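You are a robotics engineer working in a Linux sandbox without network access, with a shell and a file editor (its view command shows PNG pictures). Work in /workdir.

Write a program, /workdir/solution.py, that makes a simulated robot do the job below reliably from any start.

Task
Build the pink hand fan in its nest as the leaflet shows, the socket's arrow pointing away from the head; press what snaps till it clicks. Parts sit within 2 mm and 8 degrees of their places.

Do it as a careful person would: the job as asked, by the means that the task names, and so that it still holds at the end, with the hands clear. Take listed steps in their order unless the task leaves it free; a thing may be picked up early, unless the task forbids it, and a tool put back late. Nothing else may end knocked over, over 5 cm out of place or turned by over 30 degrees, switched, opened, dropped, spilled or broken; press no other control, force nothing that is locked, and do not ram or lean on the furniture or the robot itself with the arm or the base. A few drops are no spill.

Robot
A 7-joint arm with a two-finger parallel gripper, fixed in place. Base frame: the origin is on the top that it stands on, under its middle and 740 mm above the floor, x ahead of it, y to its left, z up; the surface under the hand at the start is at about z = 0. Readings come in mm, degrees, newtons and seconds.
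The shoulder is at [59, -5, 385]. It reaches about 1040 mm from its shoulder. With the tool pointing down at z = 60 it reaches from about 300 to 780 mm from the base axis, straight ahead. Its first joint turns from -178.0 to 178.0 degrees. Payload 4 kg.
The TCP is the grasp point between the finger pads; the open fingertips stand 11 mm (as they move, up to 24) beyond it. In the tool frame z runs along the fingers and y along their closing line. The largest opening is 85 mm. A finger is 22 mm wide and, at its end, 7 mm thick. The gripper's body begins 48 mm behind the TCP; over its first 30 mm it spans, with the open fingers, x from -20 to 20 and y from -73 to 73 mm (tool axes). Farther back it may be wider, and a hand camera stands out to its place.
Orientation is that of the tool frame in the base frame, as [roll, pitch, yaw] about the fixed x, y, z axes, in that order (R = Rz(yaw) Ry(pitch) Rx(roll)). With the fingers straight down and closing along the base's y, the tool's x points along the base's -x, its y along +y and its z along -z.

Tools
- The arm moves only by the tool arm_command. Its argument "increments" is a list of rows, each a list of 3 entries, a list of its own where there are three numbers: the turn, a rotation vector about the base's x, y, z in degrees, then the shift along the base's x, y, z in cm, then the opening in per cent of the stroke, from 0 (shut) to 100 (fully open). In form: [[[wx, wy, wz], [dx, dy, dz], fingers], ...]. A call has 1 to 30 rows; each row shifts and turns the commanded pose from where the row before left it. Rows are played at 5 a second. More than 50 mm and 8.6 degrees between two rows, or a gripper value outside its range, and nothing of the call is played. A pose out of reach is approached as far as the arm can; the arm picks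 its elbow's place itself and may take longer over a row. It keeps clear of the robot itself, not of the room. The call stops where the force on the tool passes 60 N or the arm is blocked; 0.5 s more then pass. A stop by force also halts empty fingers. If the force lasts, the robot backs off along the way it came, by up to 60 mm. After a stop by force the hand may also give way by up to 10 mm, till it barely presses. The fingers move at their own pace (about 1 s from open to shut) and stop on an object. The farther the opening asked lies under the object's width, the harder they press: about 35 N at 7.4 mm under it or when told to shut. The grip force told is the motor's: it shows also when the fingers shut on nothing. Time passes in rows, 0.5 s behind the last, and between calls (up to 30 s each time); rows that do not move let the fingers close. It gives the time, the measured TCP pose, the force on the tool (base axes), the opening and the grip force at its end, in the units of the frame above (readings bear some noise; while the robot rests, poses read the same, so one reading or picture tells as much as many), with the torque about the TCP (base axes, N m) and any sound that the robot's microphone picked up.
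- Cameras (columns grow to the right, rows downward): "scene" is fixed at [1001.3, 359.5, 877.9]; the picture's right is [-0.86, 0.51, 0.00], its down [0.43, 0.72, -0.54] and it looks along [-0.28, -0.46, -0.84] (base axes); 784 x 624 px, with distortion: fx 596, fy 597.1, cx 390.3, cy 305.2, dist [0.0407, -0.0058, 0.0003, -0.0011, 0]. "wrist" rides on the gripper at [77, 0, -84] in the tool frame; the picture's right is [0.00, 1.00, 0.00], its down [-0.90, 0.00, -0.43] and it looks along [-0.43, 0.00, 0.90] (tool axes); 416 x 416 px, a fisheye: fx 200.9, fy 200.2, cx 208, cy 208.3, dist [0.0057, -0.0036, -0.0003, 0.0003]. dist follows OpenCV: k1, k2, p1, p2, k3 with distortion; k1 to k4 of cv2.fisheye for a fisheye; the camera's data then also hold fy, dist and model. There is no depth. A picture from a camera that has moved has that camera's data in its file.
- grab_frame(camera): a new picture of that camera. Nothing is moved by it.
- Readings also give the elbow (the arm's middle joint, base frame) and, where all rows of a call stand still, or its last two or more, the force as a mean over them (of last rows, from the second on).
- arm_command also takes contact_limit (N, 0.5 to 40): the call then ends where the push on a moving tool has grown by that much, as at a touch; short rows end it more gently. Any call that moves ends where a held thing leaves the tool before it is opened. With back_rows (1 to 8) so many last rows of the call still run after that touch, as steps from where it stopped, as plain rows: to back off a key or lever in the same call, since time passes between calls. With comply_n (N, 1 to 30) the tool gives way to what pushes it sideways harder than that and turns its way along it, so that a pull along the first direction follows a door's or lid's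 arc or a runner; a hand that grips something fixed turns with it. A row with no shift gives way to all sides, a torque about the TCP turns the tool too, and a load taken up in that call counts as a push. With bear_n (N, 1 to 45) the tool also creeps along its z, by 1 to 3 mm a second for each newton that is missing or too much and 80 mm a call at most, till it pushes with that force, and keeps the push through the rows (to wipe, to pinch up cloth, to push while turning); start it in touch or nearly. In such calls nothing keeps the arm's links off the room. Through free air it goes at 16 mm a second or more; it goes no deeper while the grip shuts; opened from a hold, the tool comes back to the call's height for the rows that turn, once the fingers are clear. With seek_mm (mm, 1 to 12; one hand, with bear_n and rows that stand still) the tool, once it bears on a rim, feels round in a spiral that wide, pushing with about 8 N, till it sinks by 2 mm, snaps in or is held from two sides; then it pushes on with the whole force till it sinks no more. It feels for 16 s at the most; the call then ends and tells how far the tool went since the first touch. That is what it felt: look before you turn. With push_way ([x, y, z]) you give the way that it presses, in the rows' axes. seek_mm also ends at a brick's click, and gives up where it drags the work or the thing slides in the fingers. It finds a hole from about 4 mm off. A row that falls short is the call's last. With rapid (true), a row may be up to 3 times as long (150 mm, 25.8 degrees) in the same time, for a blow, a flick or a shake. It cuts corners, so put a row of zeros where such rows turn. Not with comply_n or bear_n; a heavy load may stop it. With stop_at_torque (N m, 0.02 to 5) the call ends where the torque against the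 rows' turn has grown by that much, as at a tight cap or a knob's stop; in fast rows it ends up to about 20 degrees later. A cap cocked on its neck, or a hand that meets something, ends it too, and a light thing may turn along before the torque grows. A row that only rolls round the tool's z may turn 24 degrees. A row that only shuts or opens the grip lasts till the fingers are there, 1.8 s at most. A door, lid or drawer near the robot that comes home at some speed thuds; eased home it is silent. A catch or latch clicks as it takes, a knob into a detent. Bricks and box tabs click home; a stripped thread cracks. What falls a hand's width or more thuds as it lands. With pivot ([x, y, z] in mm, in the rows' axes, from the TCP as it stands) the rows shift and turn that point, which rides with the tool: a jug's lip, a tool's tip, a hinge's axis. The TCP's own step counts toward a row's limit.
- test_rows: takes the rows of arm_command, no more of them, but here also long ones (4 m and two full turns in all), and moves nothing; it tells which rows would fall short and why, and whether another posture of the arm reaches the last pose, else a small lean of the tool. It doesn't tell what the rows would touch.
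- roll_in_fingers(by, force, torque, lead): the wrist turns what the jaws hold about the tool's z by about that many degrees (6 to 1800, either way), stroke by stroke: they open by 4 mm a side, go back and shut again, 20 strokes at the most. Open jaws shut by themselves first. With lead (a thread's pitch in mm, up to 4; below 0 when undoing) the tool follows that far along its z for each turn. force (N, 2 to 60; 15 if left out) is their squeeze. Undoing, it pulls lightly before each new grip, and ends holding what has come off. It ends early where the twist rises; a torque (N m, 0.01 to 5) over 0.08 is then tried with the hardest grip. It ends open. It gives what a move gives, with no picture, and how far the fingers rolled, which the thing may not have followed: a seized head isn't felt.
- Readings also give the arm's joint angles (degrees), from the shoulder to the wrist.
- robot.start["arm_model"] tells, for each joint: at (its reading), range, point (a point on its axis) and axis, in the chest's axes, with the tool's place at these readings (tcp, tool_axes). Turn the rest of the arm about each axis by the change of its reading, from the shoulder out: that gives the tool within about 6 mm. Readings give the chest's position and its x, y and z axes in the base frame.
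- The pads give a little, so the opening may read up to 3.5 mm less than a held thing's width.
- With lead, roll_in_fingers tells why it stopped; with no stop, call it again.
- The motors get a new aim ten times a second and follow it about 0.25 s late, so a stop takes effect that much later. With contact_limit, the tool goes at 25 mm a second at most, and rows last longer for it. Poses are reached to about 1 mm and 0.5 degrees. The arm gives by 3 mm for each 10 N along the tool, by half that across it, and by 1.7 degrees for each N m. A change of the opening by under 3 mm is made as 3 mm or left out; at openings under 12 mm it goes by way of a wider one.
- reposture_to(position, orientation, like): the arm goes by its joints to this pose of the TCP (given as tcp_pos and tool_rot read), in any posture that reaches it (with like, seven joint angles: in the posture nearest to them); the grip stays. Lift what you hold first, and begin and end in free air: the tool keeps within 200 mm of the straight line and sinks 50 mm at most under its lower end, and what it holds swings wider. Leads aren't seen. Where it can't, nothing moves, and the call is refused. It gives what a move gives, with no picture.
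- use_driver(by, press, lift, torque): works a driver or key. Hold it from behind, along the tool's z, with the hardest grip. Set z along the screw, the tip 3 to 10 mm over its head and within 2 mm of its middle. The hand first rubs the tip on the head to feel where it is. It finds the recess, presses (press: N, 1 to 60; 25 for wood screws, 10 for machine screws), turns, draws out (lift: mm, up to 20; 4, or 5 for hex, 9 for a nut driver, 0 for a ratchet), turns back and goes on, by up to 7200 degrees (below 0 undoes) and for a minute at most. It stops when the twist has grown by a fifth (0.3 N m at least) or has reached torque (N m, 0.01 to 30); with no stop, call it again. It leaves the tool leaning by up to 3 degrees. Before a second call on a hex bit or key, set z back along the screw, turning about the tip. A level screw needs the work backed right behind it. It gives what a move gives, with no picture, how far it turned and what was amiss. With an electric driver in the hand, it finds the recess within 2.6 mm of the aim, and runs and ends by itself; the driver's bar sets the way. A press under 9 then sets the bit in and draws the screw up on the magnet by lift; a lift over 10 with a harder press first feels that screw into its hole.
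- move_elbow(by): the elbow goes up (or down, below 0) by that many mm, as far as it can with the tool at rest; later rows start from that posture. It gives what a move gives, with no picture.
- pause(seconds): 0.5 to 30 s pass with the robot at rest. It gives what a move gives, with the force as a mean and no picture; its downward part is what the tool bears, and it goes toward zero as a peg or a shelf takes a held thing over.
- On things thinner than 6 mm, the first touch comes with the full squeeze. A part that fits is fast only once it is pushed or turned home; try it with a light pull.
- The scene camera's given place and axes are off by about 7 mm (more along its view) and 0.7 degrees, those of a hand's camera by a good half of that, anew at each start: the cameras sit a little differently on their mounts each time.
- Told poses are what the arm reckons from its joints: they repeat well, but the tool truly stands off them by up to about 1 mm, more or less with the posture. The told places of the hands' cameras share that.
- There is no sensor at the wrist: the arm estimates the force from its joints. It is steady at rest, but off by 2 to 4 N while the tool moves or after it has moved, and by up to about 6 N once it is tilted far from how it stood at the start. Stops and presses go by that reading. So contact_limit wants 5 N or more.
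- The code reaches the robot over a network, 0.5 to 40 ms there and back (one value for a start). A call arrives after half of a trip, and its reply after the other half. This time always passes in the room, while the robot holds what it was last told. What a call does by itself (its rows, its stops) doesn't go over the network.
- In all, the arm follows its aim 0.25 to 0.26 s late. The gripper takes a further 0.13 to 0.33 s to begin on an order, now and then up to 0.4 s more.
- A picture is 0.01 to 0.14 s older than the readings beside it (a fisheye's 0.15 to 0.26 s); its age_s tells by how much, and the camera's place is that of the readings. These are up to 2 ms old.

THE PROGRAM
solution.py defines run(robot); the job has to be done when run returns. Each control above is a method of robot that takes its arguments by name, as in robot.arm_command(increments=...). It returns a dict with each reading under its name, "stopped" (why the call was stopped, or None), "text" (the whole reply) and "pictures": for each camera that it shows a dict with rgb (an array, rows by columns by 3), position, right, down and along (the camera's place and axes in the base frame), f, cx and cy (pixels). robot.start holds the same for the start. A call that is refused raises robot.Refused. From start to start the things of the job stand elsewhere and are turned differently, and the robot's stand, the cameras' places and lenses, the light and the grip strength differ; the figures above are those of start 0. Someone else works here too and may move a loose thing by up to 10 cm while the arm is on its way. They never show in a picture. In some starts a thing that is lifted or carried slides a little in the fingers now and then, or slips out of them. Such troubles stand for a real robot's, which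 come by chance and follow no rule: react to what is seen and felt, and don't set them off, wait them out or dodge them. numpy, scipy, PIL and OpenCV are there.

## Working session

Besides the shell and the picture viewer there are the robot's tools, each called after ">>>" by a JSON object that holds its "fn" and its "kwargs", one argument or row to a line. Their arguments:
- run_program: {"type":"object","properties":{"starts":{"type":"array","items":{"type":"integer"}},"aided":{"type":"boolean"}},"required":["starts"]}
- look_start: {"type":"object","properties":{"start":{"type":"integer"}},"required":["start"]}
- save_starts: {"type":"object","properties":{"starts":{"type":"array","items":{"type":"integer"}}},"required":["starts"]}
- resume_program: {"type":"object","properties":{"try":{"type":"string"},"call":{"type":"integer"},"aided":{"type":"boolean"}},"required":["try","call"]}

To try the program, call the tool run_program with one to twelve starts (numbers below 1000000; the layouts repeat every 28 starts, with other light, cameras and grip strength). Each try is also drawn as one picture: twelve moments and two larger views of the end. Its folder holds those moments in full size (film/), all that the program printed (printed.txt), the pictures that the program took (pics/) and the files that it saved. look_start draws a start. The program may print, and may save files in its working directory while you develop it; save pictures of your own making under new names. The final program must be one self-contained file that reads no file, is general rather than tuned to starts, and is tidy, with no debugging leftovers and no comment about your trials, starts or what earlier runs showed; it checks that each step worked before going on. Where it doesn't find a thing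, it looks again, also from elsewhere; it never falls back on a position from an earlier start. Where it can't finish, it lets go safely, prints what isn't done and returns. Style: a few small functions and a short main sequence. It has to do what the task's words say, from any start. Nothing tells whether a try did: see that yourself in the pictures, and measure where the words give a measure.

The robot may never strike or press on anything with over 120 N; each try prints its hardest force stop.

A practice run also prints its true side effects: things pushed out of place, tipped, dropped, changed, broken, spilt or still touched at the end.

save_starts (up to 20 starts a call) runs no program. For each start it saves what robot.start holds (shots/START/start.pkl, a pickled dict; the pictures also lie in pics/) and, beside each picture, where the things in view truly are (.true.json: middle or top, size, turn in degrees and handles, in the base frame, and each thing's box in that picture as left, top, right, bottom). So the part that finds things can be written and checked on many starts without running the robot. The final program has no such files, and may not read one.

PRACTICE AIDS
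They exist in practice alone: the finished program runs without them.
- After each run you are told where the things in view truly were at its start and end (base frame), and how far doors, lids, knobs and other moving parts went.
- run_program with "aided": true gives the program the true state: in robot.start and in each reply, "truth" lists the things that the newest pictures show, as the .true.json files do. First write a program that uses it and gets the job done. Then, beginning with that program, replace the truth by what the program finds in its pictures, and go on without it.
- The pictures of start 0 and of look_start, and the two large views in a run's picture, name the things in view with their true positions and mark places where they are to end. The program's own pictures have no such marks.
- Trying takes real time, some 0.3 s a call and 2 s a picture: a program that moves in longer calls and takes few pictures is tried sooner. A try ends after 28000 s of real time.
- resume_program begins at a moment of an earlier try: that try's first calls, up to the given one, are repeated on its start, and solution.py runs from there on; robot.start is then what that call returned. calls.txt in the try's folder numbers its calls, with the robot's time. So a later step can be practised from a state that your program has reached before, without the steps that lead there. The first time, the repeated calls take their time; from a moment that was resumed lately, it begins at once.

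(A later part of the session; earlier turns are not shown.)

```bash
cd /workdir && sed -n 830,1250p dev/main.py
```

```text
            views.append(arm.look_at(placed([x, 0, 0], pose), yaw, z, lean))
            if len(views) == 1:
                pose = refine(views, NEST, match(views[0], NEST, pose, 60, 1.5)[1], (0, 1, 2, 3), reaches=(10, 6, 3))[0]
                pose[2] = 0
        self.nest, arm.mount, share = refine(views, NEST, pose, mount=arm.mount, reaches=(12, 8, 5, 3, 2, 1.5))
        note('calibrated', self.nest, arm.mount, share)
        if share < 0.5:
            raise Failed('the nest could not be measured')
        self.lie = self.nest[3]

    def find_tray(self, side):
        """The middle of the tray ahead of the nest (side 1) or behind it (side -1)."""
        for x, z in ((75, 320), (20, 370), (60, 250)):
            view = self.arm.look_at(placed([x + 75 * side, 0, 0], self.nest), self.nest[3], z, setback=0)
            for place in blue_patches(view):
                if apart(place, placed([260 * side, 0, 0], self.nest)) < 200:
                    note('tray', turned(place - self.nest[:2], -self.nest[3]))
                    return place
        raise Failed('a tray was not found')

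    def survey(self, z=150, turn=0):
        """Overview pictures of the trays and the nest."""
        yaw = self.nest[3] - turn * np.sign(wrap(self.nest[3] - bearing(self.nest)))
        return [self.arm.look_at(place, yaw, z, setback=65) for place in (self.front_tray, self.nest, self.rear_tray)]

    def take_stock(self):
        self.rear_tray, self.front_tray = self.find_tray(-1), self.find_tray(1)
        views = self.survey()
        self.stock = {part: candidates(views, part, 0.42)[:1] for part in STEPS}

    def others(self, view, part):
        """The parts that are built or still to come, with their poses as this view shows them or else as known."""
        known = [(other, self.seat(other)) for other in self.built]
        for other in after(part):
            for earlier in self.stock[other]:
                quality, pose = locate(view, other, earlier, 50, 0, 1.25)
                known.append((other, pose if quality > 0.45 else earlier))
        return known

    def mistaken(self, view, part, pose, quality=0.0):
        """Whether what lies at pose is rather one of the later parts."""
        return any(locate(view, other, pose, 8, 0)[0] > max(quality, 0.6) for other in after(part))

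    def off_fan(self, pose):
        return apart(pose, placed(np.linspace([-45, 0, 0], [HEAD_X, 0, 0]), self.nest)).min() > 30

    def strays(self, view, part, centre, spread):
        """What may be a fallen part, the nearest first: lumps on open ground, away from the fan."""
        room, found = partial(finger_room, view, part), []
        for outline in lumps(view, part, centre, spread, self.nest, self.others(view, part)):
            shape, pose = rough_shape(part, outline, room, self.lie, 0.0015 * min(self.upsets, 3))
            if (apart(pose, centre) < spread and self.off_fan(pose) and room(pose, shape.width) > 0.55
                    and not self.mistaken(view, part, pose)):
                found.append((shape, raised(pose, floor_height(view, shape, pose))))
        return sorted(found, key=lambda f: apart(f[1], centre))

    def relief(self, points):
        """The height of the nest, or of what is built in it, under points."""
        x, y = turned(points[:, :2] - self.nest[:2], -self.nest[3]).T
        cradle, collar = (abs(x) < 65) & (abs(y) < 27), abs(np.hypot(x - HEAD_X, y) - 30) < 2
        heights = [LOOSE_TOP * cradle * (abs(x) > 33), 25 * cradle, 19.5 * collar, 8 * over_plate(points, self.nest)]
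        for part in self.built:
            (body, top, _), (middle, foot) = part.patches[0], part.seat
            covered = [cv2.pointPolygonTest(np.float32(body), point, False) > 0 for point in zip(x - middle, y)]
            heights.append((foot + top) * np.array(covered))
        return np.max(heights, 0)

    def nest_views(self, part):
        """Two pictures of the end of the nest to which a part is brought."""
        places = (90, 160) if part.seat[0] == HEAD_X else (90, 10)
        return [self.arm.look_at(placed([x, 0, 0], self.nest), self.nest[3], 130) for x in places]

    def on_nest(self, part, before):
        """The rough shape and the pose of a part that has come to lie on or against the nest since those views."""
        z, found = newcomers(list(zip(before, self.nest_views(part))), part, self.nest)
        found = [outline for outline in found if over_plate(outline, self.nest, 8).any()]
        note('odd nest', part.name, z, *[turned(o.mean(0) - self.nest[:2], -self.nest[3]) for o in found])
        if not found:
            return None

        def lowest(pose, width):
            return max(z - 8, self.relief(footprints(pose, width, (0, 4, 8, 11))).max() + 1.5)

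        shape, pose = rough_shape(part, found[0], lambda *place: -lowest(*place) / 12, self.lie,
                                  0.0015 * min(self.upsets, 3))
        pose[2] = max(z - part.size / 2, 0)
        shape.grip = shape.low = lowest(pose, shape.width) - pose[2]
        shape.height, shape.room = 75 - pose[2], 7
        note('odd lies', turned(pose - self.nest, -self.nest[3]), 2 * shape.patches[0][0].max(0), shape.grip + pose[2])
        return shape, pose

    def room_behind(self, pose):
        """How far the hand may stand behind a pose. It stays over the trays, as a wall may stand beyond them."""
        return turned(pose[:2] - self.rear_tray, -self.nest[3])[0] + 88

    def inspect(self, part, guess, need):
        """Looks closely where a part should be. Returns the shape in which it lies and its pose, or None."""
        shape, seen = part, False
        for _ in range(3):
            room = self.room_behind(guess)
            if room < CAMERA_AHEAD:
                self.lie = self.nest[3] + wrap(self.lie - self.nest[3], 180)
            guess = np.array([*guess[:2], TRAY_FLOOR, self.lie + wrap(guess[3] - self.lie, 180) * bool(part.period)])
            setback = np.clip(room, 0, shape.setback) if seen or room > -30 else room
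            try:
                turn, lean = any_stance(part, guess, setback)[3:]
                view = self.arm.look_at(guess, guess[3] + turn, LOOK_Z + 10 * (part is HOUSING), lean,
                                        setback - 24 * np.sin(np.radians(lean)))
            except Failed as trouble:
                note('odd', trouble)
                return None
            quality, pose = locate(view, part, guess, 35, self.lie)
            note('fit', part.name, quality, pose)
            upright = (quality > need and self.off_fan(pose) and all(apart(pose, place) > 6 for place in self.empty)
                       and not (self.upsets and self.mistaken(view, part, pose, quality)))
            found = []
            if upright and self.upsets < 4:
                found = [(with_room(view, part, pose) if self.upsets else part, pose)]
            if self.upsets > (upright and surely_upright(view, part, pose, quality)):
                found = self.strays(view, part, guess, 45 if found else 75) + found
                note('odd strays', part.name, *[np.r_[p, 2 * s.patches[0][0].max(0)] for s, p in found])
            if not found:
                return None
            shape, pose = found[0]
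            if apart(pose, guess) < 15 and setback >= 0:
                return shape, pose
            guess, seen = pose, True

    def guesses(self, part):
        """Places to look at, each with how well the part has to show there. Takes new overviews as needed."""
        if self.hint is not None:
            yield self.hint, 0.47
        if not self.upsets:
            yield from ((pose, 0.47) for pose in self.stock[part])
        for z, turn, need, spread in ((150, 0, 0.47, 180), (190, 25, 0.35, 180), (190, -25, 0.35, 300)):
            views = self.survey(z, turn)
            yield from ((pose, need) for pose in candidates(views, part, need - 0.08, spread))
            self.upsets = max(self.upsets, z > 150)
            for view in views * bool(self.upsets):
                yield from ((pose, need) for _, pose in self.strays(view, part, view.origin, spread + 20)[:2])

    def find(self, part):
        """The shape in which a loose part lies, and its pose."""
        for guess, need in self.guesses(part):
            found = self.inspect(part, guess, need)
            if found:
                self.hint, self.lie = found[1], found[1][3] + 50 * found[0].fallen
                return found
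        raise Failed(f'the {part.name} was not found')

    def tray_at(self, pose):
        """The middle of the tray in which a part lies, or None."""
        middle = min((self.front_tray, self.rear_tray), key=partial(apart, pose))
        return middle if pose[2] == TRAY_FLOOR and apart(pose, middle) < 160 else None

    def pull_in(self, part, pose, middle):
        """Slides a part from a tray's rim towards its middle, with the shut fingertips on it or in its hole."""
        arm, way = self.arm, np.array([*(middle - pose[:2]), 0]) / apart(middle, pose)
        hand = hand_at(pose[:3] + max(14 - part.width / 2, 0) * way, *arm.pose[3:], 0)
        arm.travel(raised(hand, part.height + 6), gap=0)
        arm.touch(raised(hand, 2), 5)
        if arm.tcp[2] > hand[2] + 4:
            arm.move(arm.pose + [*(35 * way), 0, 0], step=4, bear_n=5, push_way=[0, 0, -1])
            arm.resync()
        else:
            arm.move(arm.pose + [*(45 * way), 0, 0], step=4, contact_limit=6)
        note('odd pulled', part.name, arm.tcp - hand[:3])
        arm.move(raised(arm.pose, 30), step=15)
        self.hint = pose + [*(30 * way), 0]

    def grasp(self, part, pose, hold, deeper=0.0):
        """Grips a part, as much deeper than planned as the fingers get, and returns the hold that it truly has."""
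        arm, hold, room = self.arm, raised(hold, self.level), part.room
        hand = hand_for(pose, hold)
        deeper = 8 if part.ledge and not hold[4] else deeper
        arm.travel(raised(hand, part.height - part.grip + 6), gap=part.width + room, rest=0)
        arm.touch(hand, 6 if deeper else 8, deeper)
        if arm.tcp[2] > hand[2] + 2 and room > 8 and not part.fallen:   # a tray's rim may be in the way
            note('odd narrow', part.name, arm.tcp - hand[:3])
            arm.move(raised(hand, to=arm.tcp[2] + 3), part.width + room / 2 - 1, rest=1)
            arm.touch(hand, 6 if deeper else 8, deeper)
        tray = self.tray_at(pose)
        blocked = arm.tcp[2] > hand[2] + (2 if not part.fallen else 12 if tray is None else 5)
        if not blocked:
            arm.move(0, rest=1)
            note('grasp', part.name, arm.tcp - hand[:3], arm.reading['finger_gap'], arm.reading['ft_force'])
            if arm.reading['finger_gap'] < 5:
                self.empty.append(pose)
            elif part.fallen:
                part.width = arm.reading['finger_gap']
            if abs(arm.reading['finger_gap'] - part.width) < (4 if part.period and wrap(hold[3], 180) else 2.5):
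                self.empty.clear()
                return hold + [*turned(turned(arm.tcp - hand[:3], -hand[3]) * [1, 0, 1], hold[3]), 0, 0]
        note('odd grasp', part.name, arm.tcp - hand[:3], arm.reading['finger_gap'])
        arm.move(part.width + room, raised(arm.pose, to=max(LOOK_Z, arm.pose[2] + 20)))
        if blocked and self.upsets and tray is not None and apart(pose, tray) > 60 and pose[2] + part.grip < TRAY_RIM:
            self.pull_in(part, pose, tray)
        raise Missed(f'the {part.name} could not be gripped')

    def holds(self, part):
        return self.arm.gap == 0 and self.arm.reading['finger_gap'] > part.width - 4

    def clearance(self, part, start, goal):
        """The height at which a part passes over the loose parts and what is built on its way."""
        way = np.linspace(start[:2], goal[:2], 30)
        passed = [other for other in self.built
                  if apart(way, self.seat(other)).min() < radius(other) + radius(part) + 10]
        return 7 + max([LOOSE_TOP] + [other.seat[1] + other.height for other in passed])

    def carry(self, part, hold, place):
        """Carries the held part to above a place, or lets it down where it is if it can't get there."""
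        arm, hand = self.arm, hand_for(place, hold)
        top = self.clearance(part, arm.tip, hand) + hold[2] + 11 * abs(np.sin(np.radians(hold[4])))
        top = max(top, arm.pose[2] + 15)
        arrived = (arm.move(raised(arm.pose, 12), raised(arm.pose, to=top), step=15)
                   and arm.travel(raised(hand, to=top), top, step=25))
        note('carried', part.name, arm.reading['stopped'], arm.reading['finger_gap'])
        if not arrived or not self.holds(part):
            self.hint = np.array([*arm.tip, arm.pose[3] - hold[3]])
            if self.holds(part):
                arm.touch(raised(arm.pose, to=hold[2] - 3), 6)
                self.let_go()
            raise Lost(f'the {part.name} was lost on its way')

    def let_go(self, spare=4.0):
        arm, held = self.arm, self.arm.reading['finger_gap']
        arm.move(held + spare, rest=2)
        if arm.reading['finger_gap'] < held + 0.8:   # the gripper may leave out a small step
            note('odd open', held, arm.reading['finger_gap'])
            arm.move(held + spare + 2.5, rest=3)
        arm.move(raised(arm.pose, 12), raised(arm.pose, 30), step=12)

    def set_down(self, part, hold, place):
        self.carry(part, hold, place)
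        self.hint = place
        self.arm.touch(hand_for(place, hold), 6, beyond=36 if part.fallen else 6)
        self.let_go()

    def free_place(self, part, yaw, holds=None):
        """A place near the nest with room around the part, which the arm reaches well with each of those holds."""
        ground = 'tray' if part is BOARD else 'table'   # the board has the table's colour
        points = grid(self.nest, TRAY_FLOOR * (ground == 'tray'), 240, 2)
        free = self.arm.look_at(self.nest, self.nest[3], 150, setback=65).colours(points) == ground
        free = cv2.medianBlur(np.uint8(np.pad(free[2:-2, 2:-2], 2)), 3)
        room = 2 * cv2.distanceTransform(free, cv2.DIST_L2, 5)
        value = np.minimum(room, part.width / 2 + (50 if holds else 30)) - 0.1 * apart(points, self.nest)
        for hold, z in product(holds or [hand_at([0, 0, part.grip], 0, 0, part.width)], (0, 100)):
            value[~reachable(hand_for(np.array([0, 0, z, yaw]), hold), 30, points)] -= 100
        best = np.unravel_index(value.argmax(), value.shape)
        note('free place', turned(points[best] - self.nest[:3], -self.nest[3]), room[best], value[best])
        return np.array([*points[best], yaw])

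    def fetch(self, part, pose, place, deeper=0.0):
        """Brings a part that lies awkwardly to a place where it can be taken for fitting."""
        self.set_down(part, self.grasp(part, pose, any_stance(part, pose), deeper), place)

    def roll_over(self, part, shape, pose):
        """Brings a fallen part to a free place or, once it lies there, rolls it over by swinging the hand."""
        arm, leans = self.arm, (-62, 46) if part.flat else (-55, 38)
        lying = hand_at([7, 0, shape.grip + 9], 0, leans[0], shape.width)
        standing = hand_at([0, 0, max(np.ptp(shape.patches[0][0][:, 0]) / 2 - 7, 10)], 0, leans[1], shape.width)
        if self.bench is None:
            yaw = self.nest[3] + 180 * (abs(wrap(self.nest[3] - bearing(self.nest))) > 45)
            self.bench = self.free_place(shape, yaw, (lying, standing))
        self.lie = self.bench[3]
        pose[3] = self.lie + wrap(pose[3] - self.lie, 180)
        if apart(pose, self.bench) > 35 or part.long:
            self.upsets = 1
            return self.fetch(shape, pose, self.bench)
        if abs(pose[3] - self.lie) > 25:
            self.fetch(shape, pose, self.bench)
            pose = self.bench
        arm.travel(within_reach([*pose[:2], LOOK_Z, pose[3], 0]))
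        self.grasp(shape, pose, lying)
        self.set_down(shape, standing, self.bench)
        arm.move(within_reach([*arm.pose[:2], 130, arm.pose[3], 0]))
        self.upsets, self.rolls = 1, self.rolls + 1
        self.lie += 90 * (self.rolls % 4 == 3)

    def seat(self, part):
        frame = self.frames.get(part.host, self.nest)
        return np.array([*placed([part.seat[0], 0, part.seat[1]], frame), frame[3]])

    def insert(self, part, hold):
        """Lowers the held part into its seat, feeling for it if need be. Returns whether it may be let go."""
        arm, seat = self.arm, self.seat(part)
        hand = raised(hand_for(seat, hold), part.slide)

        def stuck(by=3.2):
            return self.holds(part) and not arm.clicked and (arm.tcp[2] > hand[2] + by or apart(arm.tcp, hand) > 4.5)

        arm.touch(hand, beyond=0 if part.slide else 8)
        note('touch', part.name, turned(arm.tcp - hand[:3], -self.nest[3]))
        if part in (GRILLE, RING):   # feeling round would drag the light housing along
            for shift in takewhile(lambda _: stuck(1.5), DABS):
                arm.dab(hand + [*turned(shift, hand[3]), 0, 0, 0])
                note('odd dabbed', part.name, shift, turned(arm.tcp - hand[:3], -self.nest[3]))
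            return not stuck()
        if part is HOUSING and stuck(5):   # its neck rests beside the shell's notch
            arm.twist([hand_for(seat + [0, 0, 0, turn], hold) for turn in TWISTS])
            note('odd twisted', part.name, turned(arm.tcp - hand[:3], -self.nest[3]), wrap(arm.pose[3] - hand[3]))
        for again in range(3 if part.long else 1):   # a long part may sink at one end only
            if not stuck(3.2 if part.snaps or again else 1.5):
                break
            if again:
                arm.move(raised(hand, to=arm.tcp[2] + 1), step=2, rest=1)
            arm.seek(22 if part.firm else 12)
            note('odd sought', part.name, turned(arm.tcp - hand[:3], -self.nest[3]))
            if part.slide and arm.tcp[2] < hand[2]:
                arm.move(raised(arm.pose, to=hand[2]))
        if part.firm and self.holds(part) and not arm.clicked and not stuck():
            arm.push(25)
            note('push', part.name, turned(arm.tcp - hand[:3], -self.nest[3]), arm.clicked)
        return not stuck(1.5 if part.slide else 3.2)

    def press(self, part, force):
        """Presses on the part in its seat with the fingertips. Returns how far it stands above its place."""
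        arm, (gap, height) = self.arm, part.feel or (0, part.height)
        hand = hand_at(self.seat(part)[:3] + [0, 0, height], arm.pose[3], 0, gap)
        arm.travel(raised(hand, 15), hand[2] + 15, gap)
        arm.touch(raised(hand, self.level), beyond=8)
        if arm.tcp[2] < hand[2] + 5:
            arm.push(force)
        proud = arm.tcp[2] - hand[2] - self.level
        note('pressed', part.name, proud)
        arm.move(raised(arm.pose, 20))
        return proud

    def align(self, host):
        """Measures how a part sits, as others go into it."""
        seat = self.seat(host)
        view = self.arm.look_at(seat, seat[3], LOOK_Z + 10 * (host is not SHELL), setback=max(host.setback, 20))
        pose, _, share = refine([view], host, seat, (0, 1, 3) if host.period else (0, 1), reaches=(3, 2, 1.5))
        note('check', host.name, turned(pose - seat, -seat[3]), share)
        if share < 0.6 or apart(pose, seat) > 2.5:
            pose = seat
        self.frames[host] = np.array([*(pose[:2] - turned([host.seat[0], 0], pose[3])), 0, pose[3]])

    def deliver(self, part):
        """Takes a loose part to its seat and returns True or, where that can't be done yet, lays it ready."""
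        (shape, pose), seat = self.find(part), self.seat(part)
        if shape.fallen:
            return self.roll_over(part, shape, pose)
        hold = stance(part, [pose, seat], shape.turns, part.lean)
        if hold is None:
            return self.fetch(part, pose, self.free_place(part, seat[3] if part.faces else pose[3]))
        hold = self.grasp(part, pose, hold)
        if part.long and not ends_right(self.arm.look(), part, pose):
            note('odd ends', part.name)
            self.let_go()
            raise Missed(f'the {part.name} was no longer where it had been seen')
        self.carry(part, hold, seat)
        hook(self, part, hold, seat)
        if not self.insert(part, hold):
            note('odd put back', part.name)
            self.set_down(part, hold, pose)
            raise Missed(f'the {part.name} stuck above its seat')
        self.let_go(part.spare)
        return True

    def settle(self, part):
        """Presses home a part that was left at its seat. If it stands proud, takes it out again."""
        self.hint = None
        proud = 0 if part.snaps and self.arm.clicked else self.press(part, 35 if part.snaps else 10)
        if self.arm.clicked if part.snaps else abs(proud) < (2.5 if part is SHELL else 1.4):
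            self.level += proud * (part is SHELL)
            return self.built.append(part)
        note('odd take out', part.name, proud)
        if proud > -1.4 or part is HOUSING:   # the fingertips miss the rim of a housing that is cocked
            pose = self.seat(part) + [0, 0, proud + part.slide, 0]
            place = self.free_place(part, pose[3]) if self.bench is None else np.array([*self.bench[:3], pose[3]])
            self.fetch(replace(part, room=part.spare + 2), pose, place, max(proud, 0))
        raise Missed(f'the {part.name} was not in its place')

    def fit(self, part):
        """Works on a part till it is home."""
        if part.host in self.built[-1:] or part is COVER:
            self.align(part.host)
        self.lie = self.nest[3] if self.upsets else self.lie
        self.hint = self.bench = None
        self.upsets = self.rolls = misses = 0
        self.arm.clicked = missed = False
        before = self.nest_views(part)
        for _ in range(24):
            try:
                fallen, missed = missed and self.on_nest(part, before), False
                if fallen and apart(fallen[1], self.seat(part)) > 5:
                    self.roll_over(part, *fallen)
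                elif fallen or self.deliver(part):
                    return self.settle(part)
            except Missed as trouble:
                print(f'Trying again, as {trouble}.')
                misses, missed = misses + 1, True
                self.upsets = 1 if isinstance(trouble, Lost) else self.upsets + (self.upsets > 0 or misses > 2)
        raise Failed(f'the {part.name} would not go home')

    def withdraw(self):
        """Lets down what the hand may still hold, and takes the hand clear of the work."""
        arm = self.arm
        if arm.gap == 0 and arm.reading['finger_gap'] > 2:
            arm.touch(raised(arm.pose, to=arm.tcp[2] - arm.tip[2] + 2), 6)
            self.let_go()
        arm.move(within_reach(raised(arm.pose, to=max(200, arm.pose[2]))))


def run(robot):
    builder = Builder(robot)
    try:
        builder.calibrate(builder.find_nest())
        builder.take_stock()
        for part in STEPS:
            builder.fit(part)
        print('The fan is built.')
    except (Failed, robot.Refused) as trouble:
        print(f'Not done, as {trouble}. Still to fit: ' + ', '.join(part.name for part in STEPS[len(builder.built):]))
    builder.withdraw()
```

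```bash
cd /workdir && cat dev/strip.py dev/dbg.py dev/summ.py; cat dev/main.py dev/dbg.py > solution.py; python3 -c "import solution"
```

```text
import re
s=open('dev/main.py').read()
s=s.replace("except Failed as trouble:\n                note('odd', trouble)","except Failed:")
s=''.join(l for l in s.splitlines(True) if not re.match(r'\s*(note|hook)\(',l))
assert 'note(' not in s and 'hook(' not in s
open('dev/final.py','w').write(s)

import time as _time, pickle as _pickle, traceback as _tb
_LOG=[]; _ROBOT=[None]; _T0=_time.process_time()
def _fmt(a):
    if isinstance(a,Part): return a.name
    if isinstance(a,View): return '<view>'
    if isinstance(a,(float,np.floating)): return f'{a:.2f}'
    if isinstance(a,(np.ndarray,list,tuple)):
        try: return '['+' '.join(f'{v:.1f}' if abs(v)>=100 else f'{v:.2f}' for v in np.ravel(np.array(a,float)))+']'
        except Exception: return str(a)
    return str(a)
_LINES=[]
def note(*a):
    r=_ROBOT[0]; _LINES.append(f'{r.n if r else 0:4d} '+' '.join(_fmt(x) for x in a))
    if r is None: print(_LINES[-1])
    else: r.log.append(('note',r.n,[x.name if isinstance(x,Part) else None if isinstance(x,View) else str(x) if isinstance(x,Exception) else x for x in a]))
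class _Spy:
    def __init__(s,robot): s._r=robot; s.start=robot.start; s.Refused=robot.Refused; s.n=0; s.log=[]
    def __getattr__(s,name):
        f=getattr(s._r,name)
        def call(**k):
            out=f(**k); s.n+=1
            s.log.append((name,s.n,k,{a:b for a,b in out.items() if a!='pictures'}))
            t=out['text']; st=out['stopped']
            if st and 'by as much as was asked' not in st: note('STOP',st[:200])
            if 'heard' in t: note('HEARD',t.partition('heard')[2].split('\n')[0][:60])
            if 'out of reach' in t: note('REACH')
            return out
        return call
_run=run
def run(robot):
    r=_ROBOT[0]=_Spy(robot)
    try: _run(r)
    except Exception: print(_tb.format_exc()[-900:])
    finally:
        _LINES.append(f'cpu {_time.process_time()-_T0:.0f}')
        open('log.txt','w').write('\n'.join(_LINES)+'\n'); _pickle.dump(r.log,open('log.pkl','wb'))
def hook(*a): pass

import sys,pickle,glob,re,numpy as np
sys.path.insert(0,'dev')
for d in sorted(glob.glob(f'runs/{sys.argv[1]}*')):
    try: L=open(d+'/log.txt').read().split('\n')
    except Exception as e: print(d,'no log'); continue
    out=[]
    for l in L:
        w=l.split()
        if len(w)<2: continue
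        nums=[float(x) for x in re.findall(r'-?\d+\.\d+',l)]
        k=w[1]; show=False
        if k in('STOP','REACH','lost','odd'): show=True
        if k=='HEARD' and 'snap' not in l: show=True
        if k=='fit' and nums[0]<.56: show=True
        if k=='match' and nums[0]<.55: show=True
        if k=='touch' and nums[2]>2.3: show=True
        if k=='push' and (nums[2]>1.4 or 'False' in l): show=True
        if k=='check' and (max(abs(nums[0])-(2 if 'block' in l else 0),abs(nums[1]))>1.6 or nums[-1]<.5): show=True
        if k=='grasp' and abs(nums[2])>(3 if 'ring' in l else 1.6): show=True
        if k=='pressed' and abs(nums[0])>1.0: show=True
        if k=='calibrated' and nums[-1]<.93: show=True
        if show: out.append(l.strip())
    n=sum(' grasp ' in l for l in L); print('==',d,'grasps',n,L[-2],open(d+'/printed.txt').read().strip()[:70]); print('\n'.join('   '+o for o in out[:int(sys.argv[2]) if len(sys.argv)>2 else 14]))
```

>>> {"fn": "run_program", "kwargs": {
  "starts": [191,184,202,203,204,205,206,207,208,209,210,211],
  "aided": false
}}

```text
start 191: the program ran to its end; ended at 546 s after 310 calls; force stops 0; side effects: none; picture: runs/076_start191/film.png
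truly, at the start (base frame, mm): ribbed handle shell middle [685.0, -216.0, 11.0], turned 87.0 degrees; charging socket block middle [679.0, -326.0, 14.0], turned 87.0 degrees; fan battery cell middle [522.0, 30.0, 9.0], turned 93.0 degrees; switch board middle [619.0, -168.0, 10.0], turned 87.0 degrees; head housing middle [761.0, 255.0, 31.0], turned 83.0 degrees; small motor middle [788.0, 347.0, 19.0], turned 83.0 degrees; front grille middle [630.0, 260.0, 8.0], turned 83.0 degrees; cell clip middle [616.0, -238.0, 11.0], turned 87.0 degrees; button cap middle [612.0, -308.0, 10.0], turned 87.0 degrees; loose impeller middle [722.0, 343.0, 12.0], turned 83.0 degrees; display cap middle [695.0, 253.0, 8.0], turned 83.0 degrees; front ring middle [639.0, 349.0, 9.0], turned 83.0 degrees; handle cover middle [551.0, -234.0, 13.0], turned 87.0 degrees; boxed wrist strap middle [334.0, 346.0, 14.0], turned 90.0 degrees; boxed wrist strap middle [263.0, 346.0, 14.0], turned 90.0 degrees; boxed wrist strap middle [336.0, 397.0, 14.0], turned 89.0 degrees
truly, at the end (base frame, mm): ribbed handle shell middle [665.0, -12.0, 32.0], turned 90.0 degrees; head housing middle [665.0, 74.0, 35.0], turned 89.0 degrees; front grille middle [665.0, 83.0, 62.0], turned 90.0 degrees; button cap middle [664.0, 23.0, 47.0], turned 90.0 degrees; loose impeller middle [665.0, 83.0, 49.0], turned 90.0 degrees; display cap middle [665.0, 83.0, 65.0], turned 90.0 degrees; front ring middle [665.0, 83.0, 63.0], turned 90.0 degrees; handle cover middle [665.0, -12.0, 42.0], turned 90.0 degrees; handle parts tray middle [619.0, -238.0, 7.0], turned 87.0 degrees; hand fan leaflet middle [373.0, 83.0, 133.0], turned 87.0 degrees; head parts tray middle [700.0, 296.0, 7.0], turned 83.0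 degrees
Trying again, as the motor could not be gripped.
The fan is built.

start 184: the program ran to its end; ended at 517 s after 283 calls; force stops 0; side effects: none; picture: runs/076_start184/film.png
truly, at the start (base frame, mm): ribbed handle shell middle [680.0, -223.0, 11.0], turned 90.0 degrees; charging socket block middle [680.0, -333.0, 14.0], turned 90.0 degrees; fan battery cell middle [585.0, 76.0, 9.0], turned 94.0 degrees; switch board middle [612.0, -178.0, 10.0], turned 90.0 degrees; head housing middle [775.0, 234.0, 31.0], turned 94.0 degrees; small motor middle [784.0, 329.0, 19.0], turned 94.0 degrees; front grille middle [646.0, 213.0, 8.0], turned 94.0 degrees; cell clip middle [612.0, -248.0, 11.0], turned 90.0 degrees; button cap middle [612.0, -318.0, 10.0], turned 90.0 degrees; loose impeller middle [720.0, 312.0, 12.0], turned 94.0 degrees; display cap middle [711.0, 219.0, 8.0], turned 94.0 degrees; front ring middle [638.0, 303.0, 9.0], turned 94.0 degrees; handle cover middle [547.0, -248.0, 13.0], turned 90.0 degrees; handle parts tray middle [615.0, -248.0, 7.0], turned 90.0 degrees; hand fan leaflet middle [371.0, 60.0, 133.0], turned 93.0 degrees
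truly, at the end (base frame, mm): ribbed handle shell middle [665.0, -13.0, 32.0], turned 90.0 degrees; head housing middle [665.0, 74.0, 35.0], turned 90.0 degrees; front grille middle [665.0, 83.0, 62.0], turned 90.0 degrees; button cap middle [665.0, 22.0, 47.0], turned 90.0 degrees; loose impeller middle [665.0, 83.0, 49.0], turned 90.0 degrees; display cap middle [665.0, 83.0, 65.0], turned 90.0 degrees; front ring middle [665.0, 83.0, 63.0], turned 90.0 degrees; handle cover middle [665.0, -13.0, 42.0], turned 90.0 degrees; handle parts tray middle [615.0, -248.0, 7.0], turned 90.0 degrees; hand fan leaflet middle [371.0, 60.0, 133.0], turned 93.0 degrees; head parts tray middle [708.0, 262.0, 7.0], turned 94.0 degrees
The fan is built.

start 202: the program ran to its end; ended at 479 s after 279 calls; force stops 0; side effects: none; picture: runs/076_start202/film.png
truly, at the start (base frame, mm): ribbed handle shell middle [680.0, -223.0, 11.0], turned 90.0 degrees; charging socket block middle [680.0, -333.0, 14.0], turned 90.0 degrees; fan battery cell middle [562.0, -43.0, 12.0], turned 90.0 degrees; switch board middle [612.0, -178.0, 10.0], turned 90.0 degrees; head housing middle [724.0, 277.0, 31.0], turned 112.0 degrees; small motor middle [703.0, 370.0, 19.0], turned 112.0 degrees; front grille middle [608.0, 217.0, 8.0], turned 112.0 degrees; cell clip middle [612.0, -248.0, 11.0], turned 90.0 degrees; button cap middle [612.0, -318.0, 10.0], turned 90.0 degrees; loose impeller middle [647.0, 334.0, 12.0], turned 112.0 degrees; display cap middle [667.0, 243.0, 8.0], turned 112.0 degrees; front ring middle [572.0, 300.0, 9.0], turned 112.0 degrees; handle cover middle [547.0, -248.0, 13.0], turned 90.0 degrees; hand fan leaflet middle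 [344.0, -73.0, 133.0], turned 87.0 degrees; head parts tray middle [651.0, 283.0, 7.0], turned 112.0 degrees; handle parts tray middle [615.0, -248.0, 7.0], turned 90.0 degrees
truly, at the end (base frame, mm): ribbed handle shell middle [666.0, -13.0, 32.0], turned 90.0 degrees; head housing middle [665.0, 74.0, 35.0], turned 90.0 degrees; front grille middle [666.0, 84.0, 62.0], turned 90.0 degrees; button cap middle [666.0, 22.0, 47.0], turned 90.0 degrees; loose impeller middle [665.0, 83.0, 49.0], turned 90.0 degrees; display cap middle [666.0, 84.0, 65.0], turned 90.0 degrees; front ring middle [665.0, 83.0, 63.0], turned 90.0 degrees; handle cover middle [666.0, -13.0, 42.0], turned 90.0 degrees; handle parts tray middle [615.0, -248.0, 7.0], turned 90.0 degrees; hand fan leaflet middle [344.0, -73.0, 133.0], turned 87.0 degrees; head parts tray middle [651.0, 283.0, 7.0], turned 112.0 degrees
Trying again, as the battery cell was lost on its way.
The fan is built.

start 203: the program ran to its end; ended at 567 s after 315 calls; force stops 0; side effects: none; picture: runs/076_start203/film.png
truly, at the start (base frame, mm): ribbed handle shell middle [684.0, -225.0, 11.0], turned 87.0 degrees; charging socket block middle [678.0, -335.0, 14.0], turned 87.0 degrees; fan battery cell middle [530.0, 88.0, 9.0], turned 58.0 degrees; switch board middle [618.0, -177.0, 10.0], turned 87.0 degrees; head housing middle [651.0, 249.0, 31.0], turned 85.0 degrees; small motor middle [675.0, 342.0, 19.0], turned 85.0 degrees; front grille middle [520.0, 249.0, 8.0], turned 85.0 degrees; cell clip middle [615.0, -247.0, 11.0], turned 87.0 degrees; button cap middle [611.0, -316.0, 10.0], turned 87.0 degrees; loose impeller middle [609.0, 335.0, 12.0], turned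 85.0 degrees; display cap middle [585.0, 244.0, 8.0], turned 85.0 degrees; front ring middle [526.0, 338.0, 9.0], turned 85.0 degrees; handle cover middle [550.0, -243.0, 13.0], turned 87.0 degrees; hand fan leaflet middle [355.0, -91.0, 133.0], turned 96.0 degrees; handle parts tray middle [618.0, -247.0, 7.0], turned 87.0 degrees
truly, at the end (base frame, mm): ribbed handle shell middle [666.0, -12.0, 32.0], turned 90.0 degrees; head housing middle [665.0, 74.0, 35.0], turned 90.0 degrees; front grille middle [665.0, 83.0, 62.0], turned 88.0 degrees; button cap middle [666.0, 22.0, 47.0], turned 90.0 degrees; loose impeller middle [665.0, 83.0, 49.0], turned 90.0 degrees; display cap middle [665.0, 83.0, 65.0], turned 87.0 degrees; front ring middle [665.0, 83.0, 63.0], turned -29.0 degrees; handle cover middle [666.0, -12.0, 42.0], turned 90.0 degrees; handle parts tray middle [618.0, -247.0, 7.0], turned 87.0 degrees; hand fan leaflet middle [355.0, -91.0, 133.0], turned 96.0 degrees; head parts tray middle [589.0, 287.0, 7.0], turned 85.0 degrees
Trying again, as the front ring was not in its place.
The fan is built.

start 204: the program ran to its end; ended at 494 s after 282 calls; force stops 0; side effects: none; picture: runs/076_start204/film.png
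truly, at the start (base frame, mm): ribbed handle shell middle [682.0, -317.0, 11.0], turned 89.0 degrees; charging socket block middle [680.0, -427.0, 14.0], turned 89.0 degrees; fan battery cell middle [533.0, -40.0, 9.0], turned 78.0 degrees; switch board middle [614.0, -271.0, 10.0], turned 89.0 degrees; head housing middle [747.0, 159.0, 31.0], turned 96.0 degrees; small motor middle [752.0, 255.0, 19.0], turned 96.0 degrees; front grille middle [619.0, 133.0, 8.0], turned 96.0 degrees; cell clip middle [613.0, -341.0, 11.0], turned 89.0 degrees; button cap middle [612.0, -411.0, 10.0], turned 89.0 degrees; loose impeller middle [689.0, 235.0, 12.0], turned 96.0 degrees; display cap middle [683.0, 142.0, 8.0], turned 96.0 degrees; front ring middle [607.0, 222.0, 9.0], turned 96.0 degrees; handle cover middle [548.0, -340.0, 13.0], turned 89.0 degrees; hand fan leaflet middle [375.0, -55.0, 133.0], turned 88.0 degrees; boxed wrist strap middle [334.0, 246.0, 14.0], turned 90.0 degrees; boxed wrist strap middle [336.0, 297.0, 14.0], turned 89.0 degrees
truly, at the end (base frame, mm): ribbed handle shell middle [666.0, -113.0, 32.0], turned 90.0 degrees; head housing middle [665.0, -26.0, 35.0], turned 90.0 degrees; front grille middle [665.0, -16.0, 62.0], turned 90.0 degrees; button cap middle [666.0, -78.0, 47.0], turned 90.0 degrees; loose impeller middle [665.0, -16.0, 49.0], turned 90.0 degrees; display cap middle [665.0, -16.0, 65.0], turned 89.0 degrees; front ring middle [665.0, -16.0, 63.0], turned 90.0 degrees; handle cover middle [666.0, -113.0, 42.0], turned 90.0 degrees; handle parts tray middle [616.0, -341.0, 7.0], turned 89.0 degrees; hand fan leaflet middle [375.0, -55.0, 133.0], turned 88.0 degrees; head parts tray middle [679.0, 185.0, 7.0],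 turned 96.0 degrees
The fan is built.

start 205: the program ran to its end; ended at 525 s after 301 calls; force stops 0; side effects: none; picture: runs/076_start205/film.png
truly, at the start (base frame, mm): ribbed handle shell middle [653.0, 274.0, 11.0], turned 136.0 degrees; charging socket block middle [732.0, 198.0, 14.0], turned 136.0 degrees; fan battery cell middle [334.0, 320.0, 9.0], turned 122.0 degrees; switch board middle [573.0, 256.0, 10.0], turned 136.0 degrees; head housing middle [405.0, 642.0, 31.0], turned 122.0 degrees; small motor middle [368.0, 730.0, 19.0], turned 122.0 degrees; front grille middle [302.0, 562.0, 8.0], turned 122.0 degrees; cell clip middle [624.0, 208.0, 11.0], turned 136.0 degrees; button cap middle [674.0, 160.0, 10.0], turned 136.0 degrees; loose impeller middle [319.0, 684.0, 12.0], turned 122.0 degrees; display cap middle [356.0, 598.0, 8.0], turned 122.0 degrees; front ring middle [251.0, 636.0, 9.0], turned 122.0 degrees; handle cover middle [579.0, 161.0, 13.0], turned 136.0 degrees; handle parts tray middle [626.0, 210.0, 7.0], turned 136.0 degrees; hand fan leaflet middle [213.0, 193.0, 133.0], turned 132.0 degrees
truly, at the end (base frame, mm): ribbed handle shell middle [480.0, 390.0, 32.0], turned 135.0 degrees; head housing middle [419.0, 451.0, 35.0], turned 135.0 degrees; front grille middle [413.0, 458.0, 62.0], turned 136.0 degrees; button cap middle [456.0, 415.0, 47.0], turned 134.0 degrees; loose impeller middle [412.0, 458.0, 49.0], turned 136.0 degrees; display cap middle [413.0, 458.0, 65.0], turned 136.0 degrees; front ring middle [412.0, 458.0, 63.0], turned 136.0 degrees; handle cover middle [480.0, 390.0, 42.0], turned 134.0 degrees; handle parts tray middle [626.0, 210.0, 7.0], turned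 136.0 degrees; hand fan leaflet middle [213.0, 193.0, 133.0], turned 132.0 degrees; head parts tray middle [333.0, 635.0, 7.0], turned 122.0 degrees
Trying again, as the cell clip could not be gripped.
The fan is built.

start 206: the program ran to its end; ended at 500 s after 278 calls; force stops 0; side effects: none; picture: runs/076_start206/film.png
truly, at the start (base frame, mm): ribbed handle shell middle [633.0, -228.0, 11.0], turned 89.0 degrees; charging socket block middle [631.0, -338.0, 14.0], turned 89.0 degrees; fan battery cell middle [465.0, -28.0, 9.0], turned 83.0 degrees; switch board middle [566.0, -182.0, 10.0], turned 89.0 degrees; head housing middle [684.0, 220.0, 31.0], turned 76.0 degrees; small motor middle [721.0, 308.0, 19.0], turned 76.0 degrees; front grille middle [555.0, 239.0, 8.0], turned 76.0 degrees; cell clip middle [564.0, -252.0, 11.0], turned 89.0 degrees; button cap middle [563.0, -322.0, 10.0], turned 89.0 degrees; loose impeller middle [655.0, 311.0, 12.0], turned 76.0 degrees; display cap middle [618.0, 226.0, 8.0], turned 76.0 degrees; front ring middle [573.0, 327.0, 9.0], turned 76.0 degrees; handle cover middle [499.0, -250.0, 13.0], turned 89.0 degrees; boxed wrist strap middle [284.0, 346.0, 14.0], turned 90.0 degrees; boxed wrist strap middle [286.0, 397.0, 14.0], turned 89.0 degrees; hand fan leaflet middle [304.0, 24.0, 133.0], turned 84.0 degrees
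truly, at the end (base frame, mm): ribbed handle shell middle [616.0, -13.0, 32.0], turned 90.0 degrees; head housing middle [615.0, 74.0, 35.0], turned 90.0 degrees; front grille middle [615.0, 84.0, 62.0], turned 91.0 degrees; button cap middle [615.0, 22.0, 47.0], turned 90.0 degrees; loose impeller middle [615.0, 84.0, 49.0], turned 91.0 degrees; display cap middle [615.0, 84.0, 65.0], turned 92.0 degrees; front ring middle [615.0, 83.0, 63.0], turned 91.0 degrees; handle cover middle [616.0, -13.0, 42.0], turned 90.0 degrees; handle parts tray middle [567.0, -252.0, 7.0], turned 89.0 degrees; hand fan leaflet middle [304.0, 24.0, 133.0], turned 84.0 degrees; head parts tray middle [629.0, 267.0, 7.0], turned 76.0 degrees
The fan is built.

start 207: the program ran to its end; ended at 496 s after 282 calls; force stops 0; side effects: none; picture: runs/076_start207/film.png
truly, at the start (base frame, mm): ribbed handle shell middle [718.0, -268.0, 11.0], turned 90.0 degrees; charging socket block middle [719.0, -378.0, 14.0], turned 90.0 degrees; fan battery cell middle [559.0, 22.0, 9.0], turned 114.0 degrees; switch board middle [650.0, -224.0, 10.0], turned 90.0 degrees; head housing middle [765.0, 208.0, 31.0], turned 112.0 degrees; small motor middle [743.0, 302.0, 19.0], turned 112.0 degrees; front grille middle [649.0, 148.0, 8.0], turned 112.0 degrees; cell clip middle [651.0, -294.0, 11.0], turned 90.0 degrees; button cap middle [651.0, -364.0, 10.0], turned 90.0 degrees; loose impeller middle [687.0, 265.0, 12.0], turned 112.0 degrees; display cap middle [708.0, 174.0, 8.0], turned 112.0 degrees; front ring middle [612.0, 230.0, 9.0], turned 112.0 degrees; handle cover middle [586.0, -294.0, 13.0], turned 90.0 degrees; hand fan leaflet middle [407.0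, 41.0, 133.0], turned 88.0 degrees; head parts tray middle [692.0, 214.0, 7.0], turned 112.0 degrees; boxed wrist strap middle [384.0, 296.0, 14.0], turned 90.0 degrees
truly, at the end (base frame, mm): ribbed handle shell middle [715.0, -63.0, 32.0], turned 90.0 degrees; head housing middle [715.0, 24.0, 35.0], turned 90.0 degrees; front grille middle [715.0, 33.0, 62.0], turned 89.0 degrees; button cap middle [715.0, -28.0, 47.0], turned 90.0 degrees; loose impeller middle [715.0, 33.0, 49.0], turned 89.0 degrees; display cap middle [715.0, 33.0, 65.0], turned 89.0 degrees; front ring middle [715.0, 33.0, 63.0], turned 89.0 degrees; handle cover middle [715.0, -63.0, 42.0], turned 91.0 degrees; handle parts tray middle [654.0, -294.0, 7.0], turned 90.0 degrees; hand fan leaflet middle [407.0, 41.0, 133.0], turned 88.0 degrees; head parts tray middle [692.0, 214.0, 7.0], turned 112.0 degrees
The fan is built.

start 208: the program ran to its end; ended at 488 s after 280 calls; force stops 0; side effects: none; picture: runs/076_start208/film.png
truly, at the start (base frame, mm): ribbed handle shell middle [738.0, -272.0, 11.0], turned 83.0 degrees; charging socket block middle [726.0, -381.0, 14.0], turned 83.0 degrees; fan battery cell middle [564.0, -44.0, 9.0], turned 73.0 degrees; switch board middle [676.0, -219.0, 10.0], turned 83.0 degrees; head housing middle [771.0, 242.0, 31.0], turned 99.0 degrees; small motor middle [770.0, 338.0, 19.0], turned 99.0 degrees; front grille middle [644.0, 208.0, 8.0], turned 99.0 degrees; cell clip middle [668.0, -289.0, 11.0], turned 83.0 degrees; button cap middle [660.0, -358.0, 10.0], turned 83.0 degrees; loose impeller middle [708.0, 314.0, 12.0], turned 99.0 degrees; display cap middle [708.0, 221.0, 8.0], turned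 99.0 degrees; front ring middle [627.0, 297.0, 9.0], turned 99.0 degrees; handle cover middle [603.0, -281.0, 13.0], turned 83.0 degrees; hand fan leaflet middle [414.0, -61.0, 133.0], turned 86.0 degrees; boxed wrist strap middle [384.0, 296.0, 14.0], turned 90.0 degrees; boxed wrist strap middle [313.0, 296.0, 14.0], turned 90.0 degrees
truly, at the end (base frame, mm): ribbed handle shell middle [715.0, -63.0, 32.0], turned 90.0 degrees; head housing middle [715.0, 23.0, 35.0], turned 89.0 degrees; front grille middle [716.0, 32.0, 62.0], turned 89.0 degrees; button cap middle [716.0, -28.0, 47.0], turned 90.0 degrees; loose impeller middle [715.0, 33.0, 49.0], turned 90.0 degrees; display cap middle [716.0, 32.0, 65.0], turned 90.0 degrees; front ring middle [715.0, 33.0, 63.0], turned 90.0 degrees; handle cover middle [715.0, -63.0, 42.0], turned 90.0 degrees; handle parts tray middle [671.0, -289.0, 7.0], turned 83.0 degrees; hand fan leaflet middle [414.0, -61.0, 133.0], turned 86.0 degrees; head parts tray middle [701.0, 264.0, 7.0], turned 99.0 degrees
The fan is built.

start 209: the program ran to its end; ended at 535 s after 304 calls; force stops 0; side effects: none; picture: runs/076_start209/film.png
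truly, at the start (base frame, mm): ribbed handle shell middle [704.0, -220.0, 11.0], turned 92.0 degrees; charging socket block middle [708.0, -330.0, 14.0], turned 92.0 degrees; fan battery cell middle [562.0, -43.0, 12.0], turned 90.0 degrees; switch board middle [635.0, -177.0, 10.0], turned 92.0 degrees; head housing middle [706.0, 249.0, 31.0], turned 72.0 degrees; small motor middle [749.0, 334.0, 19.0], turned 72.0 degrees; front grille middle [578.0, 278.0, 8.0], turned 72.0 degrees; cell clip middle [637.0, -247.0, 11.0], turned 92.0 degrees; button cap middle [640.0, -317.0, 10.0], turned 92.0 degrees; loose impeller middle [683.0, 342.0, 12.0], turned 72.0 degrees; display cap middle [640.0, 259.0, 8.0], turned 72.0 degrees; front ring middle [603.0, 364.0, 9.0], turned 72.0 degrees; handle cover middle [572.0, -250.0, 13.0], turned 92.0 degrees; hand fan leaflet middle [383.0, 15.0, 133.0], turned 89.0 degrees; handle parts tray middle [640.0, -247.0, 7.0], turned 92.0 degrees
truly, at the end (base frame, mm): ribbed handle shell middle [665.0, -12.0, 32.0], turned 90.0 degrees; head housing middle [665.0, 74.0, 35.0], turned 89.0 degrees; front grille middle [666.0, 83.0, 62.0], turned 89.0 degrees; button cap middle [665.0, 22.0, 47.0], turned 91.0 degrees; loose impeller middle [665.0, 83.0, 49.0], turned 90.0 degrees; display cap middle [666.0, 83.0, 65.0], turned 90.0 degrees; front ring middle [665.0, 83.0, 63.0], turned 89.0 degrees; handle cover middle [665.0, -12.0, 42.0], turned 91.0 degrees; hand fan leaflet middle [383.0, 15.0, 133.0], turned 89.0 degrees; handle parts tray middle [640.0, -247.0, 7.0], turned 92.0 degrees; head parts tray middle [654.0, 300.0, 7.0], turned 72.0 degrees
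The fan is built.

start 210: the program ran to its end; ended at 512 s after 293 calls; force stops 0; side effects: none; picture: runs/076_start210/film.png
truly, at the start (base frame, mm): ribbed handle shell middle [732.0, -326.0, 11.0], turned 90.0 degrees; charging socket block middle [731.0, -436.0, 14.0], turned 90.0 degrees; fan battery cell middle [612.0, -139.0, 12.0], turned 90.0 degrees; switch board middle [664.0, -280.0, 10.0], turned 90.0 degrees; head housing middle [763.0, 157.0, 31.0], turned 76.0 degrees; small motor middle [801.0, 245.0, 19.0], turned 76.0 degrees; front grille middle [634.0, 177.0, 8.0], turned 76.0 degrees; cell clip middle [664.0, -350.0, 11.0], turned 90.0 degrees; button cap middle [663.0, -420.0, 10.0], turned 90.0 degrees; loose impeller middle [735.0, 249.0, 12.0], turned 76.0 degrees; display cap middle [698.0, 163.0, 8.0], turned 76.0 degrees; front ring middle [654.0, 265.0, 9.0], turned 76.0 degrees; handle cover middle [599.0, -350.0, 13.0], turned 90.0 degrees; boxed wrist strap middle [386.0, 297.0, 14.0], turned 89.0 degrees; boxed wrist strap middle [384.0, 246.0, 14.0], turned 90.0 degrees; boxed wrist strap middle [386.0, 349.0, 14.0], turned 88.0 degrees
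truly, at the end (base frame, mm): ribbed handle shell middle [716.0, -113.0, 32.0], turned 90.0 degrees; head housing middle [715.0, -27.0, 35.0], turned 90.0 degrees; front grille middle [716.0, -17.0, 62.0], turned 90.0 degrees; button cap middle [716.0, -79.0, 47.0], turned 90.0 degrees; loose impeller middle [715.0, -17.0, 49.0], turned 90.0 degrees; display cap middle [716.0, -17.0, 65.0], turned 91.0 degrees; front ring middle [715.0, -17.0, 63.0], turned 90.0 degrees; handle cover middle [716.0, -113.0, 42.0], turned 90.0 degrees; handle parts tray middle [667.0, -350.0, 7.0], turned 90.0 degrees; hand fan leaflet middle [398.0, -176.0, 133.0], turned 85.0 degrees; head parts tray middle [709.0, 205.0, 7.0], turned 76.0 degrees
The fan is built.

start 211: the program ran to its end; ended at 577 s after 314 calls; force stops 0; side effects: none; picture: runs/076_start211/film.png
truly, at the start (base frame, mm): ribbed handle shell middle [708.0, -319.0, 11.0], turned 86.0 degrees; charging socket block middle [701.0, -428.0, 14.0], turned 86.0 degrees; fan battery cell middle [520.0, -33.0, 9.0], turned 77.0 degrees; switch board middle [644.0, -269.0, 10.0], turned 86.0 degrees; head housing middle [772.0, 187.0, 31.0], turned 108.0 degrees; small motor middle [756.0, 281.0, 19.0], turned 108.0 degrees; front grille middle [653.0, 134.0, 8.0], turned 108.0 degrees; cell clip middle [639.0, -339.0, 11.0], turned 86.0 degrees; button cap middle [634.0, -409.0, 10.0], turned 86.0 degrees; loose impeller middle [699.0, 249.0, 12.0], turned 108.0 degrees; display cap middle [714.0, 156.0, 8.0], turned 108.0 degrees; front ring middle [621.0, 218.0, 9.0], turned 108.0 degrees; handle cover middle [574.0, -334.0, 13.0], turned 86.0 degrees; hand fan leaflet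 middle [376.0, -17.0, 133.0], turned 87.0 degrees; head parts tray middle [700.0, 197.0, 7.0], turned 108.0 degrees; boxed wrist strap middle [334.0, 246.0, 14.0], turned 90.0 degrees
truly, at the end (base frame, mm): ribbed handle shell middle [665.0, -112.0, 32.0], turned 90.0 degrees; head housing middle [665.0, -26.0, 35.0], turned 90.0 degrees; front grille middle [665.0, -17.0, 62.0], turned 90.0 degrees; button cap middle [665.0, -78.0, 47.0], turned 99.0 degrees; loose impeller middle [665.0, -16.0, 49.0], turned 89.0 degrees; display cap middle [665.0, -17.0, 65.0], turned 90.0 degrees; front ring middle [665.0, -17.0, 63.0], turned 90.0 degrees; handle cover middle [665.0, -112.0, 42.0], turned 90.0 degrees; handle parts tray middle [642.0, -339.0, 7.0], turned 86.0 degrees; hand fan leaflet middle [376.0, -17.0, 133.0], turned 87.0 degrees; head parts tray middle [700.0, 197.0, 7.0], turned 108.0 degrees
Trying again, as the button cap could not be gripped.
The fan is built.
```

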